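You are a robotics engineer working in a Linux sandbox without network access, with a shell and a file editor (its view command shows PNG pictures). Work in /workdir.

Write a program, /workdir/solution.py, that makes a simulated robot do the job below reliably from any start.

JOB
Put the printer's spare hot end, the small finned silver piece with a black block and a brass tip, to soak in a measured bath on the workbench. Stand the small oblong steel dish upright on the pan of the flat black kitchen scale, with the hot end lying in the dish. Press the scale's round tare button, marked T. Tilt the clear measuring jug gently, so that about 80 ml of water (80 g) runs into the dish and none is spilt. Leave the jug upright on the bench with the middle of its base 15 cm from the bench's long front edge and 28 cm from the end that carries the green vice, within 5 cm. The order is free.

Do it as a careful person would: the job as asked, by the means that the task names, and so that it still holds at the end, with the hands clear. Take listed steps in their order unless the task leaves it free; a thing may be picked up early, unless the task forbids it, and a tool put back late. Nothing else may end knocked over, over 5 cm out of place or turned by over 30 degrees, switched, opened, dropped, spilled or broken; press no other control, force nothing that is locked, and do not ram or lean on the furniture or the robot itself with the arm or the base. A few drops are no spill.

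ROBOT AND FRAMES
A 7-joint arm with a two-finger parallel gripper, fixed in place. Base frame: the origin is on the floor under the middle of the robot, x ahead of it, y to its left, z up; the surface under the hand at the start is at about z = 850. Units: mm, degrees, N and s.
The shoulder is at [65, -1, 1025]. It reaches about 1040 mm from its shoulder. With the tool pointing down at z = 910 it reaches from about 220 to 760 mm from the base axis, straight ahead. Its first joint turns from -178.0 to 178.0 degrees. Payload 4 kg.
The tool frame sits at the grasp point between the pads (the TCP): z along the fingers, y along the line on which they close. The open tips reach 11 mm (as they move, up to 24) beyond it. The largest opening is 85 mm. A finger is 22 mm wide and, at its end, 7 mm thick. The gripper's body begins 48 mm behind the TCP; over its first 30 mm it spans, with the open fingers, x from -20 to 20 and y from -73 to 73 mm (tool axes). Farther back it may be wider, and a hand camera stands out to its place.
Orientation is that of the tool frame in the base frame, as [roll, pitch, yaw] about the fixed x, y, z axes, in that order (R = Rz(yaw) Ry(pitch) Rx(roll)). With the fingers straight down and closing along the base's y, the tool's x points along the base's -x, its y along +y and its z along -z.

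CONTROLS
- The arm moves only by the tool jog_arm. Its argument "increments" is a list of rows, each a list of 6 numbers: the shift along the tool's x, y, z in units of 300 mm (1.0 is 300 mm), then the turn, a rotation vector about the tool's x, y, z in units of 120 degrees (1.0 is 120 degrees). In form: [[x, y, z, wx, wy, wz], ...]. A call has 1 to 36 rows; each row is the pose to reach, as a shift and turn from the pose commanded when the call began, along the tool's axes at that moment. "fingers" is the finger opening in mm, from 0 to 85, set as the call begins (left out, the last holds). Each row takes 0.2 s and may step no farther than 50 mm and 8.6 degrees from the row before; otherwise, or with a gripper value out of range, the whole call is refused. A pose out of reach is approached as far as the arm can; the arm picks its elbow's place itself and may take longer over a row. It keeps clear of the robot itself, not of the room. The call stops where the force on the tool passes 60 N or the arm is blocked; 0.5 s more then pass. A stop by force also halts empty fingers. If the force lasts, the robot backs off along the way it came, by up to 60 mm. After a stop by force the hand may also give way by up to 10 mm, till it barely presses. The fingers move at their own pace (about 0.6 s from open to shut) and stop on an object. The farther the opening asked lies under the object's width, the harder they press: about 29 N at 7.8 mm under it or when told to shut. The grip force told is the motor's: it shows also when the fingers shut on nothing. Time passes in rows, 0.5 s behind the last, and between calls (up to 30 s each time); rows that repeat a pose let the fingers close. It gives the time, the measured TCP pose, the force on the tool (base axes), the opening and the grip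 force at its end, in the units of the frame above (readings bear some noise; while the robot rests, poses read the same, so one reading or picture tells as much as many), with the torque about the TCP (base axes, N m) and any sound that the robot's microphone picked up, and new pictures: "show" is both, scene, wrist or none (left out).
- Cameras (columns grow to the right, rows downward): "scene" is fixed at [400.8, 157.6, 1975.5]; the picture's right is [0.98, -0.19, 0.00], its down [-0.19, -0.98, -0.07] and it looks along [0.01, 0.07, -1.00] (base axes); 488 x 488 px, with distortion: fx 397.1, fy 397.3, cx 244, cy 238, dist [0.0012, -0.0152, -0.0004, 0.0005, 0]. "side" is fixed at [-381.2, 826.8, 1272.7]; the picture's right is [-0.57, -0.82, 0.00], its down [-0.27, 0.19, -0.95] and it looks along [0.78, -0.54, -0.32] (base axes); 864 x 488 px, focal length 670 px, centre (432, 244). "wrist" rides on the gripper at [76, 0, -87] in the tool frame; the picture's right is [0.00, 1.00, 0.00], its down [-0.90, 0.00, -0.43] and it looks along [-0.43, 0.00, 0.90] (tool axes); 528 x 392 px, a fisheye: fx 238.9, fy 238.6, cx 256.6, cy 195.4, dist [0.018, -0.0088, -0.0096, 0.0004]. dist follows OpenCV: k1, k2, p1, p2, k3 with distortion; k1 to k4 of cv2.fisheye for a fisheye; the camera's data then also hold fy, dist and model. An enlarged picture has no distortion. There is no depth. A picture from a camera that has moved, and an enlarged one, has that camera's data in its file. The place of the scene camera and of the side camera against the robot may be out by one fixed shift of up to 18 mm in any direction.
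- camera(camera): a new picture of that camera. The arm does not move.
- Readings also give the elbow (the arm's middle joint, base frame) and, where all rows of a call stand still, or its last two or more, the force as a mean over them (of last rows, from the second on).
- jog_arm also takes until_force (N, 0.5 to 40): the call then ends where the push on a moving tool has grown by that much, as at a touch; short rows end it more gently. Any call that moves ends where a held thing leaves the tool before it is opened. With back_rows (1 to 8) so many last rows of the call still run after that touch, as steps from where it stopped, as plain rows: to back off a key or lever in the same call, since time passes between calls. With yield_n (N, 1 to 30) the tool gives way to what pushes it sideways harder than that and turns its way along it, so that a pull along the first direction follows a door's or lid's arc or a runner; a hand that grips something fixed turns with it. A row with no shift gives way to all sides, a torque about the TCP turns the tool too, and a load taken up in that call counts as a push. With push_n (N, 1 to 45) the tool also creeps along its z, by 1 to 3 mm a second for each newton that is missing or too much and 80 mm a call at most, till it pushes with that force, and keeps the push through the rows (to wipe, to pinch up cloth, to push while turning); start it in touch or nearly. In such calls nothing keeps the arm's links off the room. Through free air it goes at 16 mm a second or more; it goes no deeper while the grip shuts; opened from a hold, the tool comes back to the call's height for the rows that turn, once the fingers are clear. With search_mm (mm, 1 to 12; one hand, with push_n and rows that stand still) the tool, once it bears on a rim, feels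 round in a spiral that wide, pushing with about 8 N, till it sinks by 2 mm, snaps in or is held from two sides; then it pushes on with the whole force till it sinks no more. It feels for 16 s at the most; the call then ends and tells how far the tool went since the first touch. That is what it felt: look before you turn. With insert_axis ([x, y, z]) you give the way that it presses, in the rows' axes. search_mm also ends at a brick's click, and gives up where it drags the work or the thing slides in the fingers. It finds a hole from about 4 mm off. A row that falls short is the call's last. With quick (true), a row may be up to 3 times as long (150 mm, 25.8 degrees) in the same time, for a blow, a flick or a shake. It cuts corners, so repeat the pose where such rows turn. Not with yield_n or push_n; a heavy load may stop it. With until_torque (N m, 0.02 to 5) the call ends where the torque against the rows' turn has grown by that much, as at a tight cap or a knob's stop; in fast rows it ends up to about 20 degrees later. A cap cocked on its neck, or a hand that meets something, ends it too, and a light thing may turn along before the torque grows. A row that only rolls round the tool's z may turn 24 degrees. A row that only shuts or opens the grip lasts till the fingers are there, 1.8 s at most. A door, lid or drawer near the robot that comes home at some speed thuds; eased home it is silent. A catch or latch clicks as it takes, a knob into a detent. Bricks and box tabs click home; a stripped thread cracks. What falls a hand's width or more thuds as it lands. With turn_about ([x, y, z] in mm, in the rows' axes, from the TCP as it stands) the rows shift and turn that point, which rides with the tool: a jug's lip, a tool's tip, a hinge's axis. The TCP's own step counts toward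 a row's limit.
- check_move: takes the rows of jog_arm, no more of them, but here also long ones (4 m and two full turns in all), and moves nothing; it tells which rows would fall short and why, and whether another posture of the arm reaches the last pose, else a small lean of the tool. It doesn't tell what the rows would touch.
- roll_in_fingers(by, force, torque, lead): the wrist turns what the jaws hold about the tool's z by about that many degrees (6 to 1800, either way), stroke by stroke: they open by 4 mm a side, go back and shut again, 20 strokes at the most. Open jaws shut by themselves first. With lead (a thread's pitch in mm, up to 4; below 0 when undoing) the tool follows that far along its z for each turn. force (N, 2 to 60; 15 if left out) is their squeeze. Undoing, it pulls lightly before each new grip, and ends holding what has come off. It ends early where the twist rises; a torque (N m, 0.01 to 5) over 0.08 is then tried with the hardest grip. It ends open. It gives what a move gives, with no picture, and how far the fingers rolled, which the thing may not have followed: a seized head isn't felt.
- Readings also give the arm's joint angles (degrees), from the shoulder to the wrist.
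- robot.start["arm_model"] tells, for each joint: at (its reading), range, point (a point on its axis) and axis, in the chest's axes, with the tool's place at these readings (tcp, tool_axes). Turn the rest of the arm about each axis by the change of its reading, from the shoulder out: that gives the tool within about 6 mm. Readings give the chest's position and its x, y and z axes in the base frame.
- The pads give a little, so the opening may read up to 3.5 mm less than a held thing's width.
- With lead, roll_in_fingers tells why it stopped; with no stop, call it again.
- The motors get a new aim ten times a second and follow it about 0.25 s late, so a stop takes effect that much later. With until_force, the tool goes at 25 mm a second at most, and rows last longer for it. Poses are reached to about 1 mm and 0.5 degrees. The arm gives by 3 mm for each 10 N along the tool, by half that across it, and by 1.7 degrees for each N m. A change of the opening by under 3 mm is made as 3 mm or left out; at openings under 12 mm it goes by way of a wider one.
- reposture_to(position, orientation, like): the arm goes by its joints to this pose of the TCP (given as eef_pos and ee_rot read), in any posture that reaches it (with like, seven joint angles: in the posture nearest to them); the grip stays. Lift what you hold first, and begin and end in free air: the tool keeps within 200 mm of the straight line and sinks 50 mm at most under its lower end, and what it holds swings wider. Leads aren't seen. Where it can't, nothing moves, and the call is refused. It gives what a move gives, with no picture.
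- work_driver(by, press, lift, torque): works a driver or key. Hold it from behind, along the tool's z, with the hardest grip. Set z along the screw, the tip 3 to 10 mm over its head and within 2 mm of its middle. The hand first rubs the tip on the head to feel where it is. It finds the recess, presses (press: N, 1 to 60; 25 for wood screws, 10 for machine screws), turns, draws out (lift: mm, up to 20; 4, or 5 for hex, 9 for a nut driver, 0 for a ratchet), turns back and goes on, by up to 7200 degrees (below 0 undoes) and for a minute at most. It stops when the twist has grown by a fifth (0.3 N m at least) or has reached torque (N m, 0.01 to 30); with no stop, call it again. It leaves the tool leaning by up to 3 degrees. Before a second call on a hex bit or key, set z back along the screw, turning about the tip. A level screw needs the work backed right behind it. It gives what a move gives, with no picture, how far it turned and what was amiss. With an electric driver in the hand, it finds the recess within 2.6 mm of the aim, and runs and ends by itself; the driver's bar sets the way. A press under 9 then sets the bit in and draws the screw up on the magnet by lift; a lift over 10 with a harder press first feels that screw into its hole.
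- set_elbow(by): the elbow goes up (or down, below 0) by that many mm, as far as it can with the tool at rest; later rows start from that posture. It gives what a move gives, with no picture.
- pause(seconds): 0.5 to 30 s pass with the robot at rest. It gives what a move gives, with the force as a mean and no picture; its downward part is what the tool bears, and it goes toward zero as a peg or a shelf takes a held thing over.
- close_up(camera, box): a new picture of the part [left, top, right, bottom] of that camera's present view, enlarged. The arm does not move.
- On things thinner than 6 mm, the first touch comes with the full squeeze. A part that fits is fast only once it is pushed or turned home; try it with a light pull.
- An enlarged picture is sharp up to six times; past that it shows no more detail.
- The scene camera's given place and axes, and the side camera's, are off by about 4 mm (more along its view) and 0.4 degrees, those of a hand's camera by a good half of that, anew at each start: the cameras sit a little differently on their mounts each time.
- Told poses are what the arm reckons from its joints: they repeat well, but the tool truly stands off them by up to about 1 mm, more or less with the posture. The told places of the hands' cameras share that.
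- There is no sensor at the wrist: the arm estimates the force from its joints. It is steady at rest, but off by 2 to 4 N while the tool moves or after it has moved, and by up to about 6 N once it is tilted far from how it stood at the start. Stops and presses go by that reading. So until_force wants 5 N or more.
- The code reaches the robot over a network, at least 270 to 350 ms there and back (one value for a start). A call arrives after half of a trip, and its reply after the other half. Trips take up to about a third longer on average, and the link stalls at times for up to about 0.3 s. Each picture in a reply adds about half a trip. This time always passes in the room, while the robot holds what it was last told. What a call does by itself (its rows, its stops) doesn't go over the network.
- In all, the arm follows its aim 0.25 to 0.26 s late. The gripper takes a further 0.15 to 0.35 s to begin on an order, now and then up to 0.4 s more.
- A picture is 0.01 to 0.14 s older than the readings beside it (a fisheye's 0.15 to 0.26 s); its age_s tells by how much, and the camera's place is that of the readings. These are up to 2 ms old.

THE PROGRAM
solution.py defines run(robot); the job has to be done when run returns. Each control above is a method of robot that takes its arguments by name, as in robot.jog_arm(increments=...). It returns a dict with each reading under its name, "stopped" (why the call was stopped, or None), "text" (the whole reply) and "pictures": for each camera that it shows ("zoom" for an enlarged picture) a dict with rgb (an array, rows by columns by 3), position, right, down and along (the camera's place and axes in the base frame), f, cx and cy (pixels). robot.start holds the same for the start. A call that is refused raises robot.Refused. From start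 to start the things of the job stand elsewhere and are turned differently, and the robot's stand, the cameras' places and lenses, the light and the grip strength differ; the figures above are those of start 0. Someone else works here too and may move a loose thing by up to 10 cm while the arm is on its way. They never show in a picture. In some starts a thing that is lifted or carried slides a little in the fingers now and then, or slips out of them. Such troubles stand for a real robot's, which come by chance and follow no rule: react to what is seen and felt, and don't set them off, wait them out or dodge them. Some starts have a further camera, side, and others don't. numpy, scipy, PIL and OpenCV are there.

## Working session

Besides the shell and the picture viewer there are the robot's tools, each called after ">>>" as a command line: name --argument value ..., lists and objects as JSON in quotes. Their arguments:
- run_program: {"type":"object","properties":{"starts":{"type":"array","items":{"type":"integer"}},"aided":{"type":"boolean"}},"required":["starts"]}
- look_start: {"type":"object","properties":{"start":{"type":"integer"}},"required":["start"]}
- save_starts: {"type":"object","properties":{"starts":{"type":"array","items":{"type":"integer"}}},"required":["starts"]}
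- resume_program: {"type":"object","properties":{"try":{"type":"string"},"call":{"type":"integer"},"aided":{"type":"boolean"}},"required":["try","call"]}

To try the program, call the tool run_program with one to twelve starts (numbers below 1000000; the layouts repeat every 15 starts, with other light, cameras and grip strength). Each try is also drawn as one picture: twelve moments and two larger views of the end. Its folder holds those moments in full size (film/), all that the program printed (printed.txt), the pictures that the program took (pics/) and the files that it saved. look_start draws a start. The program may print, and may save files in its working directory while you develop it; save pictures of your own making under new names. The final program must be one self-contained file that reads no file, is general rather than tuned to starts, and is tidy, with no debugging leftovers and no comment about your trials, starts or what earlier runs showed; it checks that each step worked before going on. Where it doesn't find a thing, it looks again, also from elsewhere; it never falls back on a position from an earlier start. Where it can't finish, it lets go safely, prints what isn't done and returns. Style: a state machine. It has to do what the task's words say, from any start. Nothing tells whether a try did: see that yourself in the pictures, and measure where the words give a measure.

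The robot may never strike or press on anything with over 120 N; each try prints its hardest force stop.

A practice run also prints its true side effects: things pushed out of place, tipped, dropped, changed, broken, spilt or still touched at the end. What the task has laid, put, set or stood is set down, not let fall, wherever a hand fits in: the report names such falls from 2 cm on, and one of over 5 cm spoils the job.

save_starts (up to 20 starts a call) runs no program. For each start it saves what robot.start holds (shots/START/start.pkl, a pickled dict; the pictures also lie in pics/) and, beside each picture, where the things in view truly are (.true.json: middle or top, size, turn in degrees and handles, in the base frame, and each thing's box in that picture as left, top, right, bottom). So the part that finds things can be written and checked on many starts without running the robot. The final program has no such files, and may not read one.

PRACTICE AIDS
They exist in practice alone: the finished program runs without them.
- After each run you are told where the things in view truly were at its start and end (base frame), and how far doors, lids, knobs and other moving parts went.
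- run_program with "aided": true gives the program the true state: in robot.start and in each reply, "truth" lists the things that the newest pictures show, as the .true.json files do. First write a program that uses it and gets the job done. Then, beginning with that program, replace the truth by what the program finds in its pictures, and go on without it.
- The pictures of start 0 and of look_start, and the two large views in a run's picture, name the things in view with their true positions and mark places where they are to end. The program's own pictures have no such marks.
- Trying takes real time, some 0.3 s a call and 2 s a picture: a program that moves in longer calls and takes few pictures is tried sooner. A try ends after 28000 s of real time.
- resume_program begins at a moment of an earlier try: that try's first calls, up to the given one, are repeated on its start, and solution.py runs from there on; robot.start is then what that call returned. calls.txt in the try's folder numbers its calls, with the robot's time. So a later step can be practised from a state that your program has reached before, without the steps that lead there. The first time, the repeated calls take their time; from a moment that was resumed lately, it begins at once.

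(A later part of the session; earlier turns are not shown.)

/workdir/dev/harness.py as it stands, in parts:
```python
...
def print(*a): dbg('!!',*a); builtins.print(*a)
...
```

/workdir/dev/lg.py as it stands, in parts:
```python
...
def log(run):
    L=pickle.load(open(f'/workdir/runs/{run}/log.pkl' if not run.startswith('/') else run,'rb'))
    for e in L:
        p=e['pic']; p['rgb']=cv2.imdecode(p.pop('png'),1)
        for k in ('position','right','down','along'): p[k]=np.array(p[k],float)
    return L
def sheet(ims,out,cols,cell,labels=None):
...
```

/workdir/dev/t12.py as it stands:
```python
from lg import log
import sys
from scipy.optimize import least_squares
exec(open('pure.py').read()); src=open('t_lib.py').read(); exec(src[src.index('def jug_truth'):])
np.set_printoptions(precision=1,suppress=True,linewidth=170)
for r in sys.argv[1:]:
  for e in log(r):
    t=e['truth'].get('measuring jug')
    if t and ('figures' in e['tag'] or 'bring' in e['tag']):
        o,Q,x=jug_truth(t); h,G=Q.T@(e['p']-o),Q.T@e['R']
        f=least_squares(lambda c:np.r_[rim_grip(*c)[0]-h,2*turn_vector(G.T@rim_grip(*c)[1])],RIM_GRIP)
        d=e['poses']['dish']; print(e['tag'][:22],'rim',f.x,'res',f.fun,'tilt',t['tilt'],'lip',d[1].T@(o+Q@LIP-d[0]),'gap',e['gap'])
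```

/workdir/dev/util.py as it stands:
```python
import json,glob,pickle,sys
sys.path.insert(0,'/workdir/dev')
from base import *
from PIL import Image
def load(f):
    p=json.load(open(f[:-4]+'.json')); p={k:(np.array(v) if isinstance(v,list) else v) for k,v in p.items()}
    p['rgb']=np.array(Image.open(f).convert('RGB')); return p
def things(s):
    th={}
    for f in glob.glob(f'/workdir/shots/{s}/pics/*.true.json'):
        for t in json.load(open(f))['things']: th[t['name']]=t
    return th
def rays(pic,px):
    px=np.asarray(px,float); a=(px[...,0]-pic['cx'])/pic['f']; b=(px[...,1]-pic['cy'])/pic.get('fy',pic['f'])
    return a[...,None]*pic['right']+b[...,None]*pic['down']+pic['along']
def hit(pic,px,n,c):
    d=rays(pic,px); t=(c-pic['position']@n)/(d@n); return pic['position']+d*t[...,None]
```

```bash
cd /workdir/dev; cat > trk.py <<'E'
from lg import log
import sys,numpy as np
np.set_printoptions(precision=0,suppress=True)
U=np.array([1,-1,0])/2**.5; V=np.array([1,1,0])/2**.5
for r in sys.argv[1:]:
    T={}; print(r); L=log(r)
    wb=[e['truth']['workbench'] for e in L if 'workbench' in e['truth']][0]; wb=np.array(wb['top'])
    for e in L:
        for n,t in e['truth'].items():
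            if 'centre' not in t or n in('small bolt','measuring jug','steel dish','spare hot end') or 'wire end' in n: continue
            c=np.array(t['centre']); c=np.array([(c-wb)@U,(c-wb)@V+290,c[2]])
            if n in T and np.linalg.norm(c-T[n][0])>5: print('   ',n,T[n][0],'->',c,'between',T[n][1][:30],'and',e['tag'][:30])
            T[n]=(c,e['tag'])
E
python3 trk.py 021_start1 021_start2 021_start3 021_start20 021_start22 021_start25; grep "^==" ../runs/021_start22/out.txt | tail -14 | cut -c1-130
```

```text
021_start1
    green battery cell [ 68. 379. 859.] -> [ 93. 382. 859.] between 26 fetch_hot_end/pick and 72 set_jug/track_jug/see_figur
    blue circuit board [-50. 335. 858.] -> [-62. 334. 858.] between 26 fetch_hot_end/pick and 74 inspect/weigh/read
021_start2
    hot plate dial [-206.  475.  880.] -> [-218.  482.  880.] between 50 inspect/weigh/read_twice/re and 53 bring_jug/track_jug/see_fig
    nail brush [ 70. 289. 867.] -> [ 76. 295. 867.] between 52 fetch_jug/see_figures and 57 set_jug/track_jug/see_figur
021_start3
    nail brush [ 71. 290. 867.] -> [ 69. 297. 867.] between 15 fetch_dish/pick and 18 inspect/find/look_for
    nail brush [ 69. 297. 867.] -> [143. 307. 867.] between 39 fetch_jug/see_figures and 67 set_jug/track_jug/see_figur
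021_start20
    nail brush [ 70. 289. 867.] -> [445. 243. 867.] between 48 fetch_jug/see_figures and 83 set_jug/track_jug/see_figur
021_start22
    nail brush [ 70. 289. 867.] -> [362. 233. 867.] between 55 fetch_jug/see_figures and 89 set_jug/track_jug/see_figur
    printed gear [385. 284. 854.] -> [395. 294. 854.] between 55 fetch_jug/see_figures and 89 set_jug/track_jug/see_figur
021_start25
    nail brush [ 70. 289. 867.] -> [353. 245. 867.] between 50 fetch_jug/see_figures and 105 set_jug/track_jug/see_figu
    printed gear [385. 284. 854.] -> [396. 294. 854.] between 50 fetch_jug/see_figures and 105 set_jug/track_jug/see_figu
== inspect t=244 cpu=18 [171.  566.3 927.8] gap 0.0 q [ 83.  41.   8.  68.  -5.  71. -30.]
== tare t=253 cpu=20 [ 194.1  600.3 1137.9] gap 0.0 q [78. 22.  2. 69. -1. 62.  2.]
== inspect t=269 cpu=20 [171.  566.6 928.5] gap 0.0 q [ 83.  42.   8.  67.  -6.  72. -30.]
== tare t=278 cpu=21 [ 194.   599.9 1137.8] gap 0.0 q [78. 22.  2. 68. -1. 62.  2.]
== inspect t=295 cpu=21 [169.9 566.  932.7] gap 0.0 q [ 83.  41.   8.  68.  -5.  71. -30.]
== recover t=317 cpu=22 [ 121.4  520.8 1136.5] gap 0.0 q [80.  9. -4. 87.  1. 56. -0.]
== inspect t=317 cpu=22 [ 121.4  520.8 1136.5] gap 0.0 q [80.  9. -4. 87.  1. 56. -0.]
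== fetch_jug t=331 cpu=24 [ 193.9  536.3 1143.3] gap 0.0 q [ 64.  19.  -1.  72. -20.  72.  19.]
== bring_jug t=358 cpu=25 [ 517.1  -44.6 1007.8] gap 7.8 q [ -6.  38.  27.  72. -35. 100. -28.]
== pour t=391 cpu=25 [ 209.5  620.6 1037. ] gap 5.5 q [  87.   42.   15.   49.   -1.   81. -143.]
== set_jug t=447 cpu=27 [196.6 624.2 996. ] gap 5.5 q [  92.   60.   21.   23.    6.  105. -152.]
== inspect t=484 cpu=27 [ 515.6  -38.9 1044.5] gap 30.0 q [  8.  26.  36.  79. -29.  88. -42.]
== check_jug t=502 cpu=28 [ 194.8  537.1 1143.9] gap 0.0 q [ 56.  20. -14.  72. -15.  70.  16.]
== report t=508 cpu=28 [ 469.3  -21.9 1142. ] gap 0.0 q [18. -3. 20. 96.  2. 66. -1.]
```

```bash
cd /workdir/runs; for s in 0 1 3 20 22 25 28; do echo "-- $s"; sed -n '/== pour/,/== set_jug/p' 021_start$s/out.txt | grep -E "read|track|==" | awk '/read/{printf "%s@%s(%s,%s) ",$3,$5,$7,$9; next} /track/{printf "[%s] ",$0; next} {printf "| "}' | sed 's/array//g; s/  */ /g' | sed 's/\(0@[0-9.]*([0-9.,]*) \)\{4,\}\(0@\)/... \2/g'; echo; done
```

```text
-- 0
| ... 0@40.2(295.7,6.3) 3@41.5(297.4,6.3) 14@42.4(299.1,6.3) 24@43.3(300.8,6.3) 37@44.2(302.5,6.3) 44@44.6(304.1,6.3) 64@45.2(305.8,6.3) 72@35.7(308.3,6.3) 72@35.7(310.6,6.3) | 72@39.7(312.9,6.3) 72@39.7(315.1,6.3) 72@40.1(316.8,6.3) 72@40.4(318.5,6.3) 72@40.7(320.2,6.3) 72@41.1(321.9,6.3) 72@41.4(323.6,6.3) 72@41.8(325.3,6.3) 72@42.1(327.0,6.3) 72@42.4(328.8,6.3) 72@42.8(330.5,6.3) 72@43.1(332.2,6.3) 72@43.5(333.9,6.3) 72@43.8(335.6,6.3) 73@44.1(337.3,6.3) 75@44.4(339.0,6.3) 77@44.6(340.7,6.3) 78@35.1(343.2,6.3) 78@35.1(345.4,6.3) | 
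-- 1
| ... 0@33.7(313.9,6.3) [ track_jug (([124. , 21.5, 29. ]), ([-3., 0., 2.]), 8.4)] 0@30.5(317.9,8.4) 0@31.8(319.6,8.4) 0@33.1(321.2,8.4) 0@34.4(323.1,8.4) 5@35.7(324.9,8.4) 14@36.6(326.6,8.4) 29@37.5(328.9,8.4) 41@38.2(330.8,8.4) 44@38.7(332.5,8.4) 50@39.5(334.1,8.4) 61@40.0(335.7,8.4) 69@40.0(337.4,8.0) 84@30.5(339.9,8.0) 84@30.5(342.1,8.0) | 
-- 3
| ... 0@35.0(337.7,5.9) 2@36.3(339.6,5.9) 6@37.2(341.5,5.9) 14@38.1(343.4,5.9) 25@39.0(345.4,5.9) 38@39.9(347.4,5.9) 46@40.4(350.1,5.9) 54@41.1(352.1,5.9) 63@41.5(354.1,5.9) 81@41.6(356.1,5.9) 84@32.1(358.7,5.9) 84@32.1(361.2,5.9) | 
-- 20
| ... 0@42.8(377.6,5.6) 2@44.1(379.3,5.6) 9@45.0(381.1,5.6) 19@45.9(383.0,5.6) 32@46.8(384.7,5.6) 41@47.4(386.4,5.6) 51@47.9(388.2,5.6) 60@48.2(390.0,5.6) 68@48.4(391.7,5.6) 74@48.4(393.5,5.6) 77@38.9(396.1,5.6) 92@38.9(398.4,5.6) 92@38.9(400.7,5.6) | 
-- 22
| ... 0@45.4(429.1,5.5) 6@46.7(431.1,5.5) 17@47.6(432.9,5.5) 31@48.5(434.8,5.5) 47@49.1(436.7,5.5) 49@49.2(438.6,5.5) 58@50.0(440.4,5.5) 68@50.2(442.2,5.5) 86@40.7(444.9,5.5) 86@40.7(447.4,5.5) | 
-- 25
| ... 0@40.2(397.8,6.8) [ track_jug (([121. , 27.5, 25. ]), ([-6., -5., 7.]), 7.6)] ... 0@43.1(410.9,7.9) 4@44.4(412.7,7.9) 13@45.3(414.6,7.9) 32@46.2(417.1,7.9) 42@46.8(418.9,7.9) 45@47.3(420.7,7.9) 54@48.1(422.4,7.9) 69@48.4(424.9,7.9) 74@38.9(427.6,7.9) 74@38.9(430.0,7.9) | 73@42.9(432.4,7.9) 73@42.9(434.8,7.9) 73@43.2(436.8,7.9) 73@43.5(438.6,7.9) 73@43.8(440.4,7.9) 73@44.2(442.5,7.6) 73@44.5(444.3,7.6) 73@44.8(446.1,7.6) 73@45.1(448.0,7.6) 73@45.4(449.7,7.6) 73@45.7(451.4,7.6) 73@46.1(453.2,7.6) 73@46.4(455.0,7.6) 73@46.7(456.9,7.6) 73@47.0(458.6,7.6) 86@47.3(460.7,7.6) 87@37.8(463.4,7.6) 87@37.8(465.9,7.6) | 
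-- 28
| ... 0@28.5(329.6,7.5) [ track_jug (([120., 25., 24.]), ([-5., -3., 6.]), 6.0)] ... 0@43.3(365.1,6.0) 5@44.6(367.1,6.0) 15@45.5(368.9,6.0) 28@46.4(370.7,6.0) 43@47.1(372.7,6.0) 49@47.4(374.5,6.0) 63@48.0(377.4,6.0) 70@48.1(379.2,6.0) 75@48.1(381.2,6.0) 77@38.6(383.8,6.0) 77@38.6(386.3,6.0) | 
```

```bash
cd /workdir/runs; grep -h "choose_grip" 021_start{1,3,22,25,28}/out.txt; for s in 2 20 22; do sed -n '/== tare/,/== fetch_jug/p' 021_start$s/out.txt | grep -E "read|== [ti]" | cut -c1-70 | tr '\n' ';' | sed 's/tilt None//g; s/  */ /g; s/cpu=[0-9]*//g; s/gap 0.0//g'; echo; done; sed -n '/== fetch_jug/,$p' 021_start2/out.txt | head -34 | cut -c1-150
```

```text
    choose_grip room 7[ 0. 29. 33.][   0.    0. -100.]
    choose_grip room -26[-21.    0.   33.7][ 20.8   0.  -97.8]
    choose_grip room 165[-21.    0.   33.7][ 20.8   0.  -97.8]
    choose_grip room 94[-5.  29.  33.7][ 20.8   0.  -97.8]
    choose_grip room -0[-25.   -4.2  33. ][ 37.5  17.7 -91. ]
    choose_grip room 223[-21.    0.   33.7][ 20.8   0.  -97.8]
    choose_grip room 116[  0. -29.  33.][   0.    0. -100.]
    choose_grip room -1[-25.   -4.2  33. ][ 37.5  17.7 -91. ]
    choose_grip room 218[-21.    0.   33.7][ 20.8   0.  -97.8]
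    choose_grip room 120[  0. -29.  33.][   0.    0. -100.]
    choose_grip room 119[  0. -29.  33.][   0.    0. -100.]
    choose_grip room -1[-16.   -4.6  32.6][  0.   19.1 -98.2]
    choose_grip room 188[-16.   0.  33.][   0.    0. -100.]
    choose_grip room 176[-16.   0.  33.][   0.    0. -100.]
    choose_grip room 55[ 0. 29. 33.][   0.    0. -100.]
    choose_grip room -2[-16.   -4.6  32.6][  0.   19.1 -98.2]
    choose_grip room 187[-16.   0.  33.][   0.    0. -100.]
== tare t=258  [ 288.7 574.5 1138.6]  q [74. 22. 11. 68.;== inspect t=273  [276.1 533.7 927.8]  q [ 75. 42. 14. ;== tare t=282  [ 288.7 576. 1138.5]  q [75. 23. 11. 67.;== inspect t=298  [275.8 534. 932.2]  q [ 75. 42. 14. ; read #48 0 t 309.3 ; read #49 0 t 309.3 ; read #50 0 t 312.1 ;
== tare t=230  [ 188. 592.8 1138.2]  q [ 70. 21. -12. ;== inspect t=246  [169.6 562.3 928.7]  q [ 77. 41. -5. ;== tare t=255  [ 188.4 592.9 1136.9]  q [ 70. 22. -13. ;== inspect t=271  [169.3 561.8 932.9]  q [ 76. 41. -4. ; read #42 0 t 282.3 ; read #43 0 t 282.3 ; read #44 None t 285.2 ; read #45 0 t 287.5 ; read #46 0 t 289.9 ;
== tare t=228  [ 194.1 600.2 1136.9]  q [78. 22. 2. 68.;== inspect t=244  [171. 566.3 927.8]  q [ 83. 41. 8. ;== tare t=253  [ 194.1 600.3 1137.9]  q [78. 22. 2. 69.;== inspect t=269  [171. 566.6 928.5]  q [ 83. 42. 8. ;== tare t=278  [ 194. 599.9 1137.8]  q [78. 22. 2. 68.;== inspect t=295  [169.9 566. 932.7]  q [ 83. 41. 8. ; read #41 0 t 306.8 ; read #42 None t 306.8 ; read #43 None t 309.8 ; read #44 None t 312.2 ; read #45 None t 314.6 ; read #46 None t 317.0 ;!! inspect: I cannot read the display;== inspect t=317  [ 121.4 520.8 1136.5]  q [80. 9. -4. ; read #50 None t 326.0 ; read #51 0 t 328.0 ; read #52 0 t 328.0 ; read #53 0 t 331.1 ;
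== fetch_jug t=312 cpu=24 [ 212.5  490.8 1136. ] gap 0.0 q [79.  7.  8. 89. -2. 56.  2.]
    #51 look_for locate jug 0.68 [751.5 205.6 850. ] -46 off 1 err [-0.7  6.4] -0
    pinch gap 7.6
    #52 figures 0.40
== bring_jug t=338 cpu=25 [ 698.9  186.9 1008.5] gap 5.5 q [  4.  63.  10.  16. -41. 107. -75.]
    #53 figures 0.25
    #53 figures 0.28
    track_jug (array([120. ,  31. ,  33.5]), array([ 2., -6.,  4.]), 5.5)
    #54 figures 0.28
    #54 figures 0.33
    track_jug (array([122. ,  30. ,  34.5]), array([ 2., -6.,  4.]), 5.5)
    #55 figures 0.36
    #55 figures 0.38
    track_jug (array([127. ,  30.5,  34.5]), array([ 2., -6.,  4.]), 5.5)
    #56 dish front 0.30 [21.1 42.1  0. ] -24.000000000000007
!! bring jug: I do not see the dish under the jug's lip
== recover t=370 cpu=26 [ 323.3  594.4 1016.4] gap 5.5 q [  73.   35.    8.   66.    1.   61. -140.]
== set_jug t=370 cpu=26 [ 323.3  594.4 1016.4] gap 5.5 q [  73.   35.    8.   66.    1.   61. -140.]
    #57 figures 0.16
    #57 figures 0.17
    track_jug (array([127. ,  30.5,  34.5]), array([ 2., -6.,  4.]), 5.5)
!! set jug: the jug does not come to rest where it should (+30 mm)
== recover t=397 cpu=26 [ 629.3  -67.2 1014.8] gap 5.5 q [-13.  48.  21.  48. -40. 103. -50.]
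== set_jug t=397 cpu=26 [ 629.3  -67.2 1014.8] gap 5.5 q [-13.  48.  21.  48. -40. 103. -50.]
    #58 figures 0.16
    #58 figures 0.17
    track_jug (array([127. ,  30.5,  34.5]), array([ 2., -6.,  4.]), 5.5)
!! set jug: the jug does not come to rest where it should (+30 mm)
== recover t=404 cpu=26 [ 627.7  -67.1 1014.5] gap 5.5 q [-13.  48.  20.  48. -40. 102. -50.]
== set_jug t=404 cpu=26 [ 627.7  -67.1 1014.5] gap 5.5 q [-13.  48.  20.  48. -40. 102. -50.]
    #59 figures 0.16
    #59 figures 0.18
    track_jug (array([127. ,  30.5,  34.5]), array([ 2., -6.,  4.]), 5.5)
!! set jug: the jug does not come to rest where it should (+30 mm)
```

```bash
cd /workdir/dev; python3 t12.py 021_start2 021_start1 021_start22 | cut -c1-150 | awk 'NR<9 || NR>15'; grep -h "track_jug" ../runs/021_start{1,22}/out.txt; python3 - <<'E'
from lg import *
L=log('021_start2'); M=log('021_start22'); ims=[L[i] for i in (52,53,55,56)]+[M[i] for i in (41,42,50,51)]
sheet([e['pic']['rgb'] for e in ims],'m0.png',4,400,[e['tag'] for e in ims])
for e in log('021_start20')[-22:]:
    t=e['truth']; print(e['tag'][:20],[(t[n]['centre'],t[n]['yaw'],t[n]['tilt']) for n in ('spare hot end','steel dish') if n in t])
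print(t.keys(),t.get('steel dish'))
E
cat ../runs/017_start5/out.txt | cut -c1-60 | tail -22
```

```text
52 fetch_jug/see_figur rim [119.6  30.8  22.3] res [-1.1  1.   0.   1.8  0.1 -1.9] tilt 1 lip [548.5 -29.8 125.5] gap 7.6
53 bring_jug/track_jug rim [124.3  31.7   4.7] res [-2.9  2.5  0.  -1.4 -0.  -1.3] tilt 0 lip [ -7.5  -9.2 169.1] gap 5.5
54 bring_jug/track_jug rim [124.7  29.2   2.9] res [-3.  -1.2 -0.2  4.6  0.3 -3.5] tilt 15 lip [ -0.5  -7.1 146.8] gap 5.5
55 bring_jug/track_jug rim [124.1  31.8   4.3] res [-3.   2.8  0.  -0.5  0.  -2. ] tilt 24 lip [  4.5   1.9 131.7] gap 5.5
56 bring_jug rim [123.9  31.9   7. ] res [-2.4  5.5  0.2 -4.2 -0.2 -0.3] tilt 23 lip [  4.4   9.3 134.6] gap 5.5
57 set_jug/track_jug/s rim [123.9  30.6   3.8] res [-2.8  2.4  0.   0.7  0.1 -2.5] tilt 1 lip [ 680.5 -256.6  128.4] gap 5.5
58 set_jug/track_jug/s rim [124.5  31.    4.3] res [-2.9  3.4  0.1 -0.2  0.1 -2.3] tilt 1 lip [ 680.5 -256.5  128.4] gap 5.5
59 set_jug/track_jug/s rim [124.   30.    4.3] res [-3.4  2.9  0.   0.5  0.1 -2.8] tilt 1 lip [ 680.6 -256.6  129.5] gap 5.5
41 fetch_jug/see_figur rim [115.1  31.6  22.2] res [ 0.5  0.3  0.   1.3  0.1 -0.6] tilt 0 lip [ 670.  -264.4  125.7] gap 8.0
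42 bring_jug/track_jug rim [116.5  27.3  19.9] res [ 0.5  1.7  0.1 -6.2 -0.4  3. ] tilt 6 lip [ -3.  -1. 189.] gap 8.0
43 bring_jug/track_jug rim [116.9  26.8  22.7] res [ 0.4  3.2  0.2 -6.9 -0.4  2.8] tilt 8 lip [ -5.2  -4.9 184.7] gap 7.3
44 bring_jug/track_jug rim [118.9  26.5  21.6] res [-2.5  2.   0.  -0.6  0.  -1.4] tilt 19 lip [ -7.8  -4.9 166.2] gap 5.9
45 bring_jug rim [119.2  26.3  19.9] res [-2.5  1.7  0.   0.2  0.1 -1.7] tilt 24 lip [ -7.4   1.1 155.9] gap 5.9
57 pour/follow_slide/t rim [124.5  24.4  21.7] res [-6.2  4.7  0.  -1.8  0.  -3.3] tilt 35 lip [-11.7  -4.7 110.8] gap 8.4
72 set_jug/track_jug/s rim [119.7  22.4  17.6] res [-1.3 -0.3 -0.1  4.7  0.3 -2.4] tilt 2 lip [ 679.1 -242.8  148. ] gap 5.6
20 fetch_jug/see_figur rim [117.5  30.9  22.5] res [-0.5  1.3  0.1  0.4  0.  -0.9] tilt 0 lip [546.  -15.1 126.1] gap 7.8
21 set_jug/track_jug/s rim [117.9  30.8  22.5] res [-0.5  1.4  0.1 -0.1  0.  -0.5] tilt 1 lip [ 681.5 -253.1  160.5] gap 7.8
55 fetch_jug/see_figur rim [117.6  31.2  22.3] res [-0.3  0.7  0.   0.1  0.  -0.4] tilt 1 lip [ 677.3 -256.6  126.2] gap 7.8
56 bring_jug/track_jug rim [118.4  29.1  20.5] res [ -1.6   8.6   0.4 -10.4  -0.6   2.7] tilt 6 lip [ -7.5   3.3 185.8] gap 5.9
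57 bring_jug/track_jug rim [119.1  24.3  13.9] res [-0.7  5.2  0.3 -3.3 -0.1 -0.2] tilt 13 lip [ -5.9   3.  170.8] gap 5.5
58 bring_jug/track_jug rim [119.2  23.4  13.1] res [-1.5  3.1  0.1 -1.4 -0.  -0.9] tilt 23 lip [ -5.3   1.8 158.3] gap 5.5
59 bring_jug rim [119.1  23.4  11.5] res [-1.9  2.6  0.1  0.2  0.1 -1.7] tilt 23 lip [ -6.    0.3 158.3] gap 5.5
89 set_jug/track_jug/s rim [121.7  16.9   8.5] res [ 0.2  3.1  0.2 -1.3 -0.  -0.4] tilt 6 lip [ 681.4 -254.4  159.7] gap 4.8
    track_jug (array([109. ,  34.5,  17.5]), array([-3.,  0.,  1.]), 8.0)
    track_jug (array([111. ,  33. ,  18.5]), array([-3.,  0.,  2.]), 8.0)
    track_jug (array([115.,  30.,  21.]), array([-3.,  0.,  2.]), 7.3)
    track_jug (array([119.,  25.,  24.]), array([-3.,  0.,  2.]), 5.9)
    track_jug (array([124. ,  21.5,  29. ]), array([-3.,  0.,  2.]), 8.4)
    track_jug (array([120. ,  23. ,  23.5]), array([-3.,  0.,  2.]), 5.6)
    track_jug (array([115. ,  32. ,  21.5]), array([-2., -2.,  1.]), 7.8)
    track_jug (array([118. ,  25. ,  18.5]), array([-1., -2.,  1.]), 5.9)
    track_jug (array([118. ,  22.5,  15.5]), array([-1., -2.,  1.]), 5.5)
    track_jug (array([118. ,  23. ,  14.5]), array([-1., -2.,  1.]), 5.5)
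    track_jug (array([121. ,  16.5,   9.5]), array([-1., -2.,  1.]), 4.8)
68 pour/read [([200.0, 686.0, 883.0], 134.0, 0), ([207.0, 682.0, 882.0], -46.0, 0)]
69 pour/read [([200.0, 686.0, 883.0], 134.0, 0), ([207.0, 682.0, 882.0], -46.0, 0)]
70 pour/read [([200.0, 686.0, 883.0], 134.0, 0), ([207.0, 682.0, 882.0], -46.0, 0)]
71 pour/read [([200.0, 686.0, 883.0], 134.0, 0), ([207.0, 682.0, 882.0], -46.0, 0)]
72 pour/read [([200.0, 686.0, 883.0], 134.0, 0), ([207.0, 682.0, 882.0], -46.0, 0)]
73 pour/read [([200.0, 686.0, 883.0], 134.0, 0), ([207.0, 682.0, 882.0], -46.0, 0)]
74 pour/read [([200.0, 686.0, 883.0], 134.0, 0), ([207.0, 682.0, 882.0], -46.0, 0)]
75 pour/read [([200.0, 686.0, 883.0], 134.0, 0), ([207.0, 682.0, 882.0], -46.0, 0)]
76 pour/read [([200.0, 686.0, 883.0], 134.0, 0), ([207.0, 682.0, 882.0], -46.0, 0)]
77 pour/read [([200.0, 686.0, 883.0], 134.0, 0), ([207.0, 682.0, 882.0], -46.0, 0)]
78 pour/read [([200.0, 686.0, 883.0], 134.0, 0), ([207.0, 682.0, 882.0], -46.0, 0)]
79 pour/read [([200.0, 686.0, 883.0], 134.0, 0), ([207.0, 682.0, 882.0], -46.0, 0)]
80 pour/read_twice/r [([200.0, 686.0, 883.0], 134.0, 0), ([207.0, 682.0, 882.0], -46.0, 0)]
81 pour/read_twice/r [([200.0, 686.0, 883.0], 134.0, 0), ([207.0, 682.0, 882.0], -46.0, 0)]
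82 pour/read_twice/r [([200.0, 686.0, 883.0], 134.0, 0), ([207.0, 682.0, 882.0], -46.0, 0)]
83 set_jug/track_jug [([200.0, 686.0, 883.0], 134.0, 0), ([207.0, 682.0, 882.0], -46.0, 0)]
84 inspect/find/look [([200.0, 686.0, 883.0], 134.0, 0), ([207.0, 682.0, 882.0], -46.0, 0)]
85 inspect/weigh/rea [([200.0, 686.0, 883.0], 134.0, 0), ([207.0, 682.0, 882.0], -46.0, 0)]
86 inspect/weigh/rea [([200.0, 686.0, 883.0], 134.0, 0), ([207.0, 682.0, 882.0], -46.0, 0)]
87 inspect/weigh/rea [([200.0, 686.0, 883.0], 134.0, 0), ([207.0, 682.0, 882.0], -46.0, 0)]
88 inspect/weigh/rea [([200.0, 686.0, 883.0], 134.0, 0), ([207.0, 682.0, 882.0], -46.0, 0)]
89 check_jug/find/lo [([200.0, 686.0, 883.0], 134.0, 0), ([207.0, 682.0, 882.0], -46.0, 0)]
dict_keys(['spare hot end', 'steel dish', 'kitchen scale tare button', 'measuring jug', 'workbench', 'kitchen scale pan', 'nail brush', 'printed gear', 'small bolt', 'sponge', 'felt applicator']) {'name': 'steel dish', 'centre': [207.0, 682.0, 882.0], 'size': [115.0, 60.0, 28.0], 'yaw': -46.0, 'tilt': 0, 'foot_top_z': [868.0, 896.0]}cat: ../runs/017_start5/out.txt: No such file or directory
```

View /workdir/dev/m0.png

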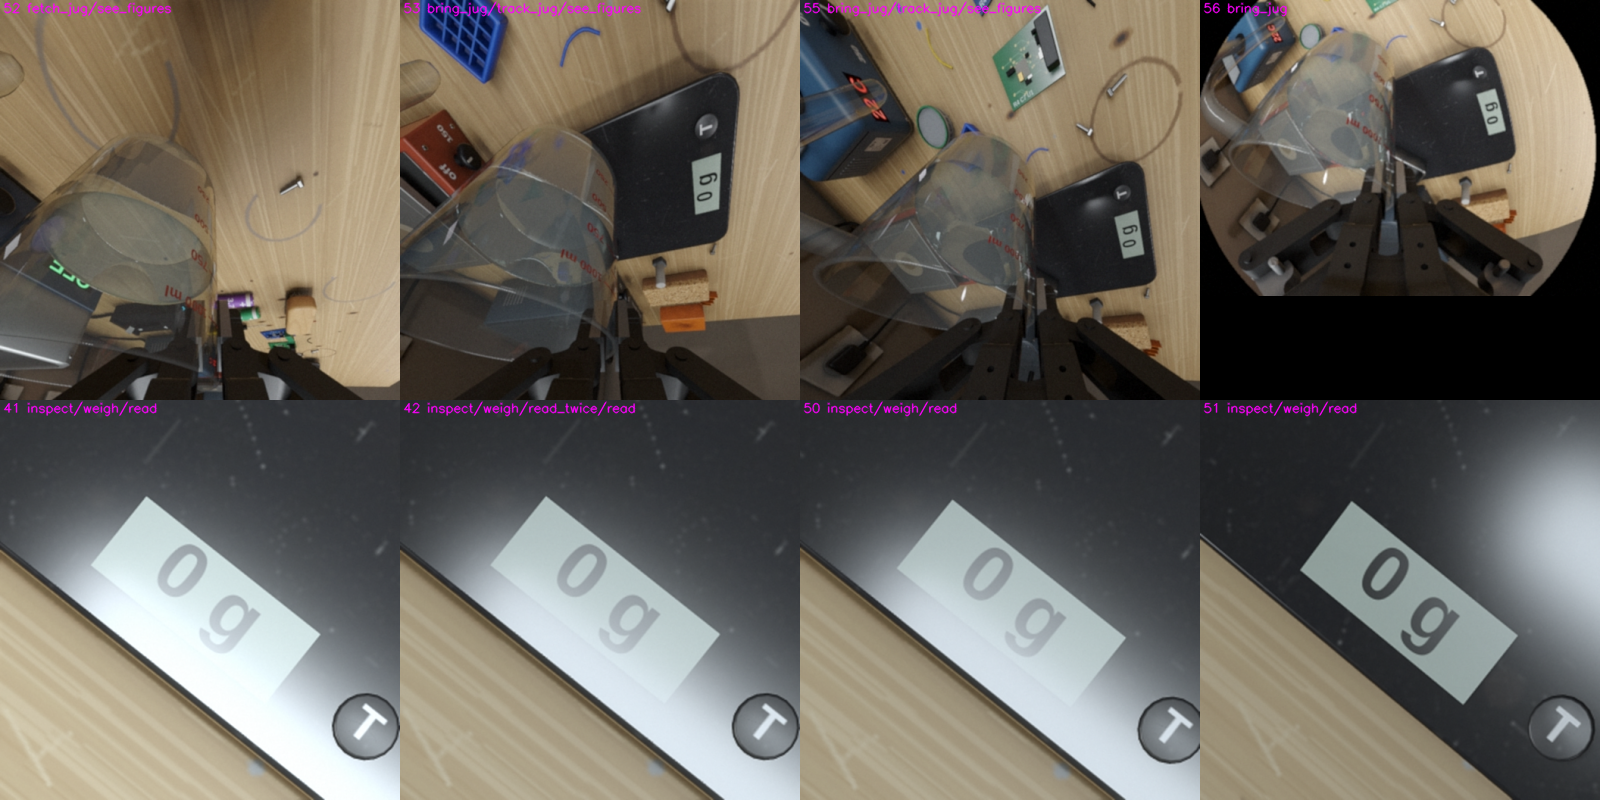

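```bash
cd /workdir/runs; for d in 009_start11 010_start5 011_start5 012_start11 013_start11 015_start5 016_start5 017_start5; do echo "-- $d $(ls $d | tr '\n' ' ')"; done; grep -h "^th" 017_start5/printed.txt | awk '{printf "%s@%s(%s) ",$6,$2,$4}'; echo; tail -4 017_start5/printed.txt | cut -c1-100; grep -il "pour\|tilt" ../dev/e*.py; for d in 011_start5 012_start11 013_start11 015_start5 016_start5; do echo $d; tail -12 $d/printed.txt | cut -c1-110; done
```

```text
-- 009_start11 calls.txt film film.png pics printed.txt solution.py 
-- 010_start5 calls.txt film film.png pics printed.txt solution.py 
-- 011_start5 calls.txt film film.png pics printed.txt solution.py 
-- 012_start11 calls.txt film film.png pics printed.txt solution.py 
-- 013_start11 calls.txt film film.png pics printed.txt solution.py 
-- 015_start5 calls.txt film film.png log.pkl pics printed.txt solution.py 
-- 016_start5 calls.txt film film.png log.pkl pics printed.txt solution.py 
-- 017_start5 calls.txt film film.png log.pkl pics printed.txt solution.py 
0@31.50(219.5) 0@33.00(221.6) 0@34.50(223.5) 0@36.00(225.5) 0@37.50(227.4) 0@39.00(229.3) 0@40.50(231.2) 9@42.00(233.1) 23@42.90(234.9) 37@43.65(236.9) 44@44.15(239.4) 51@44.87(241.3) 72@45.35(244.0) 
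th 45.35 t 244.0 m 72 q 7.8 42
77
77
end t 246.7 p [206.2, 619.3, 1001.4] F [1.2, 0.0, -7.9] M [0.01, 0.9, 0.07] gap 7.9 20.9 q [ 103.   
../dev/e10.py
../dev/e12.py
../dev/e13.py
../dev/e14.py
../dev/e15.py
../dev/e3.py
../dev/e4.py
../dev/e6.py
../dev/e7.py
../dev/e8.py
../dev/e9.py
../dev/e_head.py
../dev/e_head2.py
011_start5
[450.1, 49.9, 1030.0] [-180.0, 0.2, 75.5]
[449.8, 50.3, 1029.8] [-179.9, 0.1, -14.7]
45 0.06 16 gap 5.3 5.3 fn -2.2 dyaw 0.0 tilt 1 dc [ 2.  1. -1.] dh 0.0
52 0.06 16 gap 4.4 4.4 fn -1.0 dyaw 0.0 tilt 1 dc [ 1.86  1.24 -1.  ] dh -1.0
60 0.06 16 gap 4.0 4.0 fn -1.0 dyaw -2.0 tilt 2 dc [ 2.9   0.78 -1.  ] dh -1.0
67 0.06 16 gap 5.3 5.3 fn -0.5 dyaw -1.0 tilt 2 dc [ 2.76  1.17 -2.  ] dh -2.0
75 0.06 16 gap 4.8 4.8 fn -1.9 dyaw -2.0 tilt 1 dc [ 2.23  0.17 -1.  ] dh -1.0
82 0.06 16 gap 3.5 4.0 fn -0.4 dyaw -1.0 tilt 2 dc [ 2.94  1.16 -1.  ] dh -2.0
90 0.06 16 gap 5.3 5.3 fn -1.2 dyaw -2.0 tilt 1 dc [ 1.31  1.51 -2.  ] dh -2.0
60 0.0 16 gap 5.3 4.0 fn -1.7 dyaw -1.0 tilt 5 dc [ 5.96  1.22 -4.  ] dh -1.0
75 0.0 16 gap 5.5 4.8 fn -1.4 dyaw -2.0 tilt 5 dc [ 6.62  1.1  -5.  ] dh -3.0
60 0.06 24 gap 4.0 4.0 fn -1.1 dyaw -1.0 tilt 2 dc [ 2.78  1.12 -2.  ] dh -1.0
012_start11
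{'name': 'measuring jug', 'centre': [318.0, 554.0, 1007.0], 'size': [173.0, 120.0, 145.0], 'yaw': -45.0, 'tilt
{'name': 'measuring jug', 'centre': [325.0, 561.0, 1016.0], 'size': [173.0, 120.0, 145.0], 'yaw': -46.0, 'tilt
{'name': 'measuring jug', 'centre': [326.0, 547.0, 1006.0], 'size': [173.0, 120.0, 145.0], 'yaw': -46.0, 'tilt
{'name': 'measuring jug', 'centre': [311.0, 547.0, 1001.0], 'size': [173.0, 120.0, 145.0], 'yaw': -45.0, 'tilt
{'name': 'measuring jug', 'centre': [311.0, 562.0, 1011.0], 'size': [173.0, 120.0, 145.0], 'yaw': -45.0, 'tilt
[-4.77 -0.31 -0.47] [  1.93 -40.55  63.81] 0.6923319084561399
J [[0.825072138001751, 0.5441764990376956, 0.1520786145001863], [0.5628706615720477, -0.8150861477552305, -0.1
30 t 122.5 p [311.1, 548.6, 1036.3] err [ 0.74 -0.35  1.2 ] rerr [0.15 0.09 0.22] F [0.1, -1.7, -7.9] M [-0.29
30 122.5 ([345.0, 584.0, 978.0], 30, -29.0)
013_start11
45 129.9 ([345.0, 584.0, 979.0], 45, -29.0)
46 132.3 ([344.0, 584.0, 978.0], 46, -29.0)
47 134.8 ([345.0, 584.0, 978.0], 47, -29.0)
48 137.2 ([345.0, 584.0, 978.0], 48, -29.0)
49 139.7 ([344.0, 585.0, 978.0], 49, -29.0)
50 142.2 ([344.0, 585.0, 979.0], 50, -29.0)
51 144.6 ([343.0, 585.0, 978.0], 51, -29.0)
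52 147.1 ([338.0, 587.0, 975.0], 44, -28.0)
53 149.6 ([337.0, 587.0, 975.0], 45, -28.0)
54 152.0 ([337.0, 588.0, 975.0], 46, -28.0)
54 155.5 ([337.0, 588.0, 975.0], 46, -28.0)
54 159.8 ([337.0, 588.0, 974.0], 46, -28.0)
015_start5
  File "solution.py", line 255, in run
    try: main(robot)
         ~~~~^^^^^^^
  File "solution.py", line 224, in main
    a.travel(g+40*UP,R,1060); snap(a,'over dish'); tr('steel dish'); a.move(g+8*UP); a.feel(g-6*UP,6); say(a,'
    ~~~~~~~~^^^^^^^^^^^^^^^^
  File "solution.py", line 143, in travel
    self.move(at_height(p, max(over, p[2])), R, **options)
    ~~~~~~~~~^^^^^^^^^^^^^^^^^^^^^^^^^^^^^^^^^^^^^^^^^^^^^
  File "solution.py", line 128, in move
    raise Trouble("the hand did not get where it was sent (%s)" % (self.stopped or "out of reach"))
<run_path>.Trouble: the hand did not get where it was sent (out of reach)
016_start5
     measuring jug [650.0, 226.0, 922.0] -45.0 0
pre t 184.5 p [587.8, 216.6, 1035.5] F [1.6, 0.2, 2.4] M [-0.33, 0.17, -0.05] gap 29.9 0.2 q [ 15.  38.  19.  
jug t 191.3 p [588.2, 216.4, 980.8] F [1.5, -0.4, 2.3] M [-0.32, 0.46, -0.05] gap 6.4 22.9 q [ 15.  41.  18.  
     grip jug rpy [ -0.     0.14 -44.68] in hand: turn [0.5  0.24 0.22] lip off [-0.32  0.69  1.45] gap 6.4
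lift t 195.2 p [588.5, 216.4, 1040.0] F [0.3, 0.3, -9.5] M [-0.23, 0.47, -0.08] gap 7.3 22.6 q [ 14.  38.  18.
     held jug rpy [  1.39   1.39 -45.24] in hand: turn [ 1.63  1.28 -0.46] lip off [ 1.77 -0.94 -0.31] gap 7.3
     held jug rpy [ -3.16   0.17 -45.21] in hand: turn [-1.45  1.63 -0.42] lip off [2.26 2.46 0.45] gap 7.3
at pan t 206.3 p [210.0, 617.4, 1044.3] F [2.4, 0.0, -8.4] M [-0.2, 0.8, 0.1] gap 7.3 22.9 q [  74.   28.   10
     held jug rpy [ -1.61   0.61 -45.11] in hand: turn [-0.37  1.83 -0.63] lip off [1.75 1.58 1.24] gap 7.3
     tilt jug rpy [ -2.2  -14.96 -44.81] in hand: turn [-2.24  1.9  -0.24] lip off [2.02 2.84 1.18] gap 7.3
30 t 216.5 p [207.4, 615.8, 1016.2] F [0.7, -0.7, -9.3] M [-0.02, 0.71, 0.04] gap 6.8 22.6 q [  95.   38.   24
     tilt jug rpy [  1.21 -30.6  -44.13] in hand: turn [-0.57  1.13  0.43] lip off [-0.17  1.19 -0.11] gap 6.8
```

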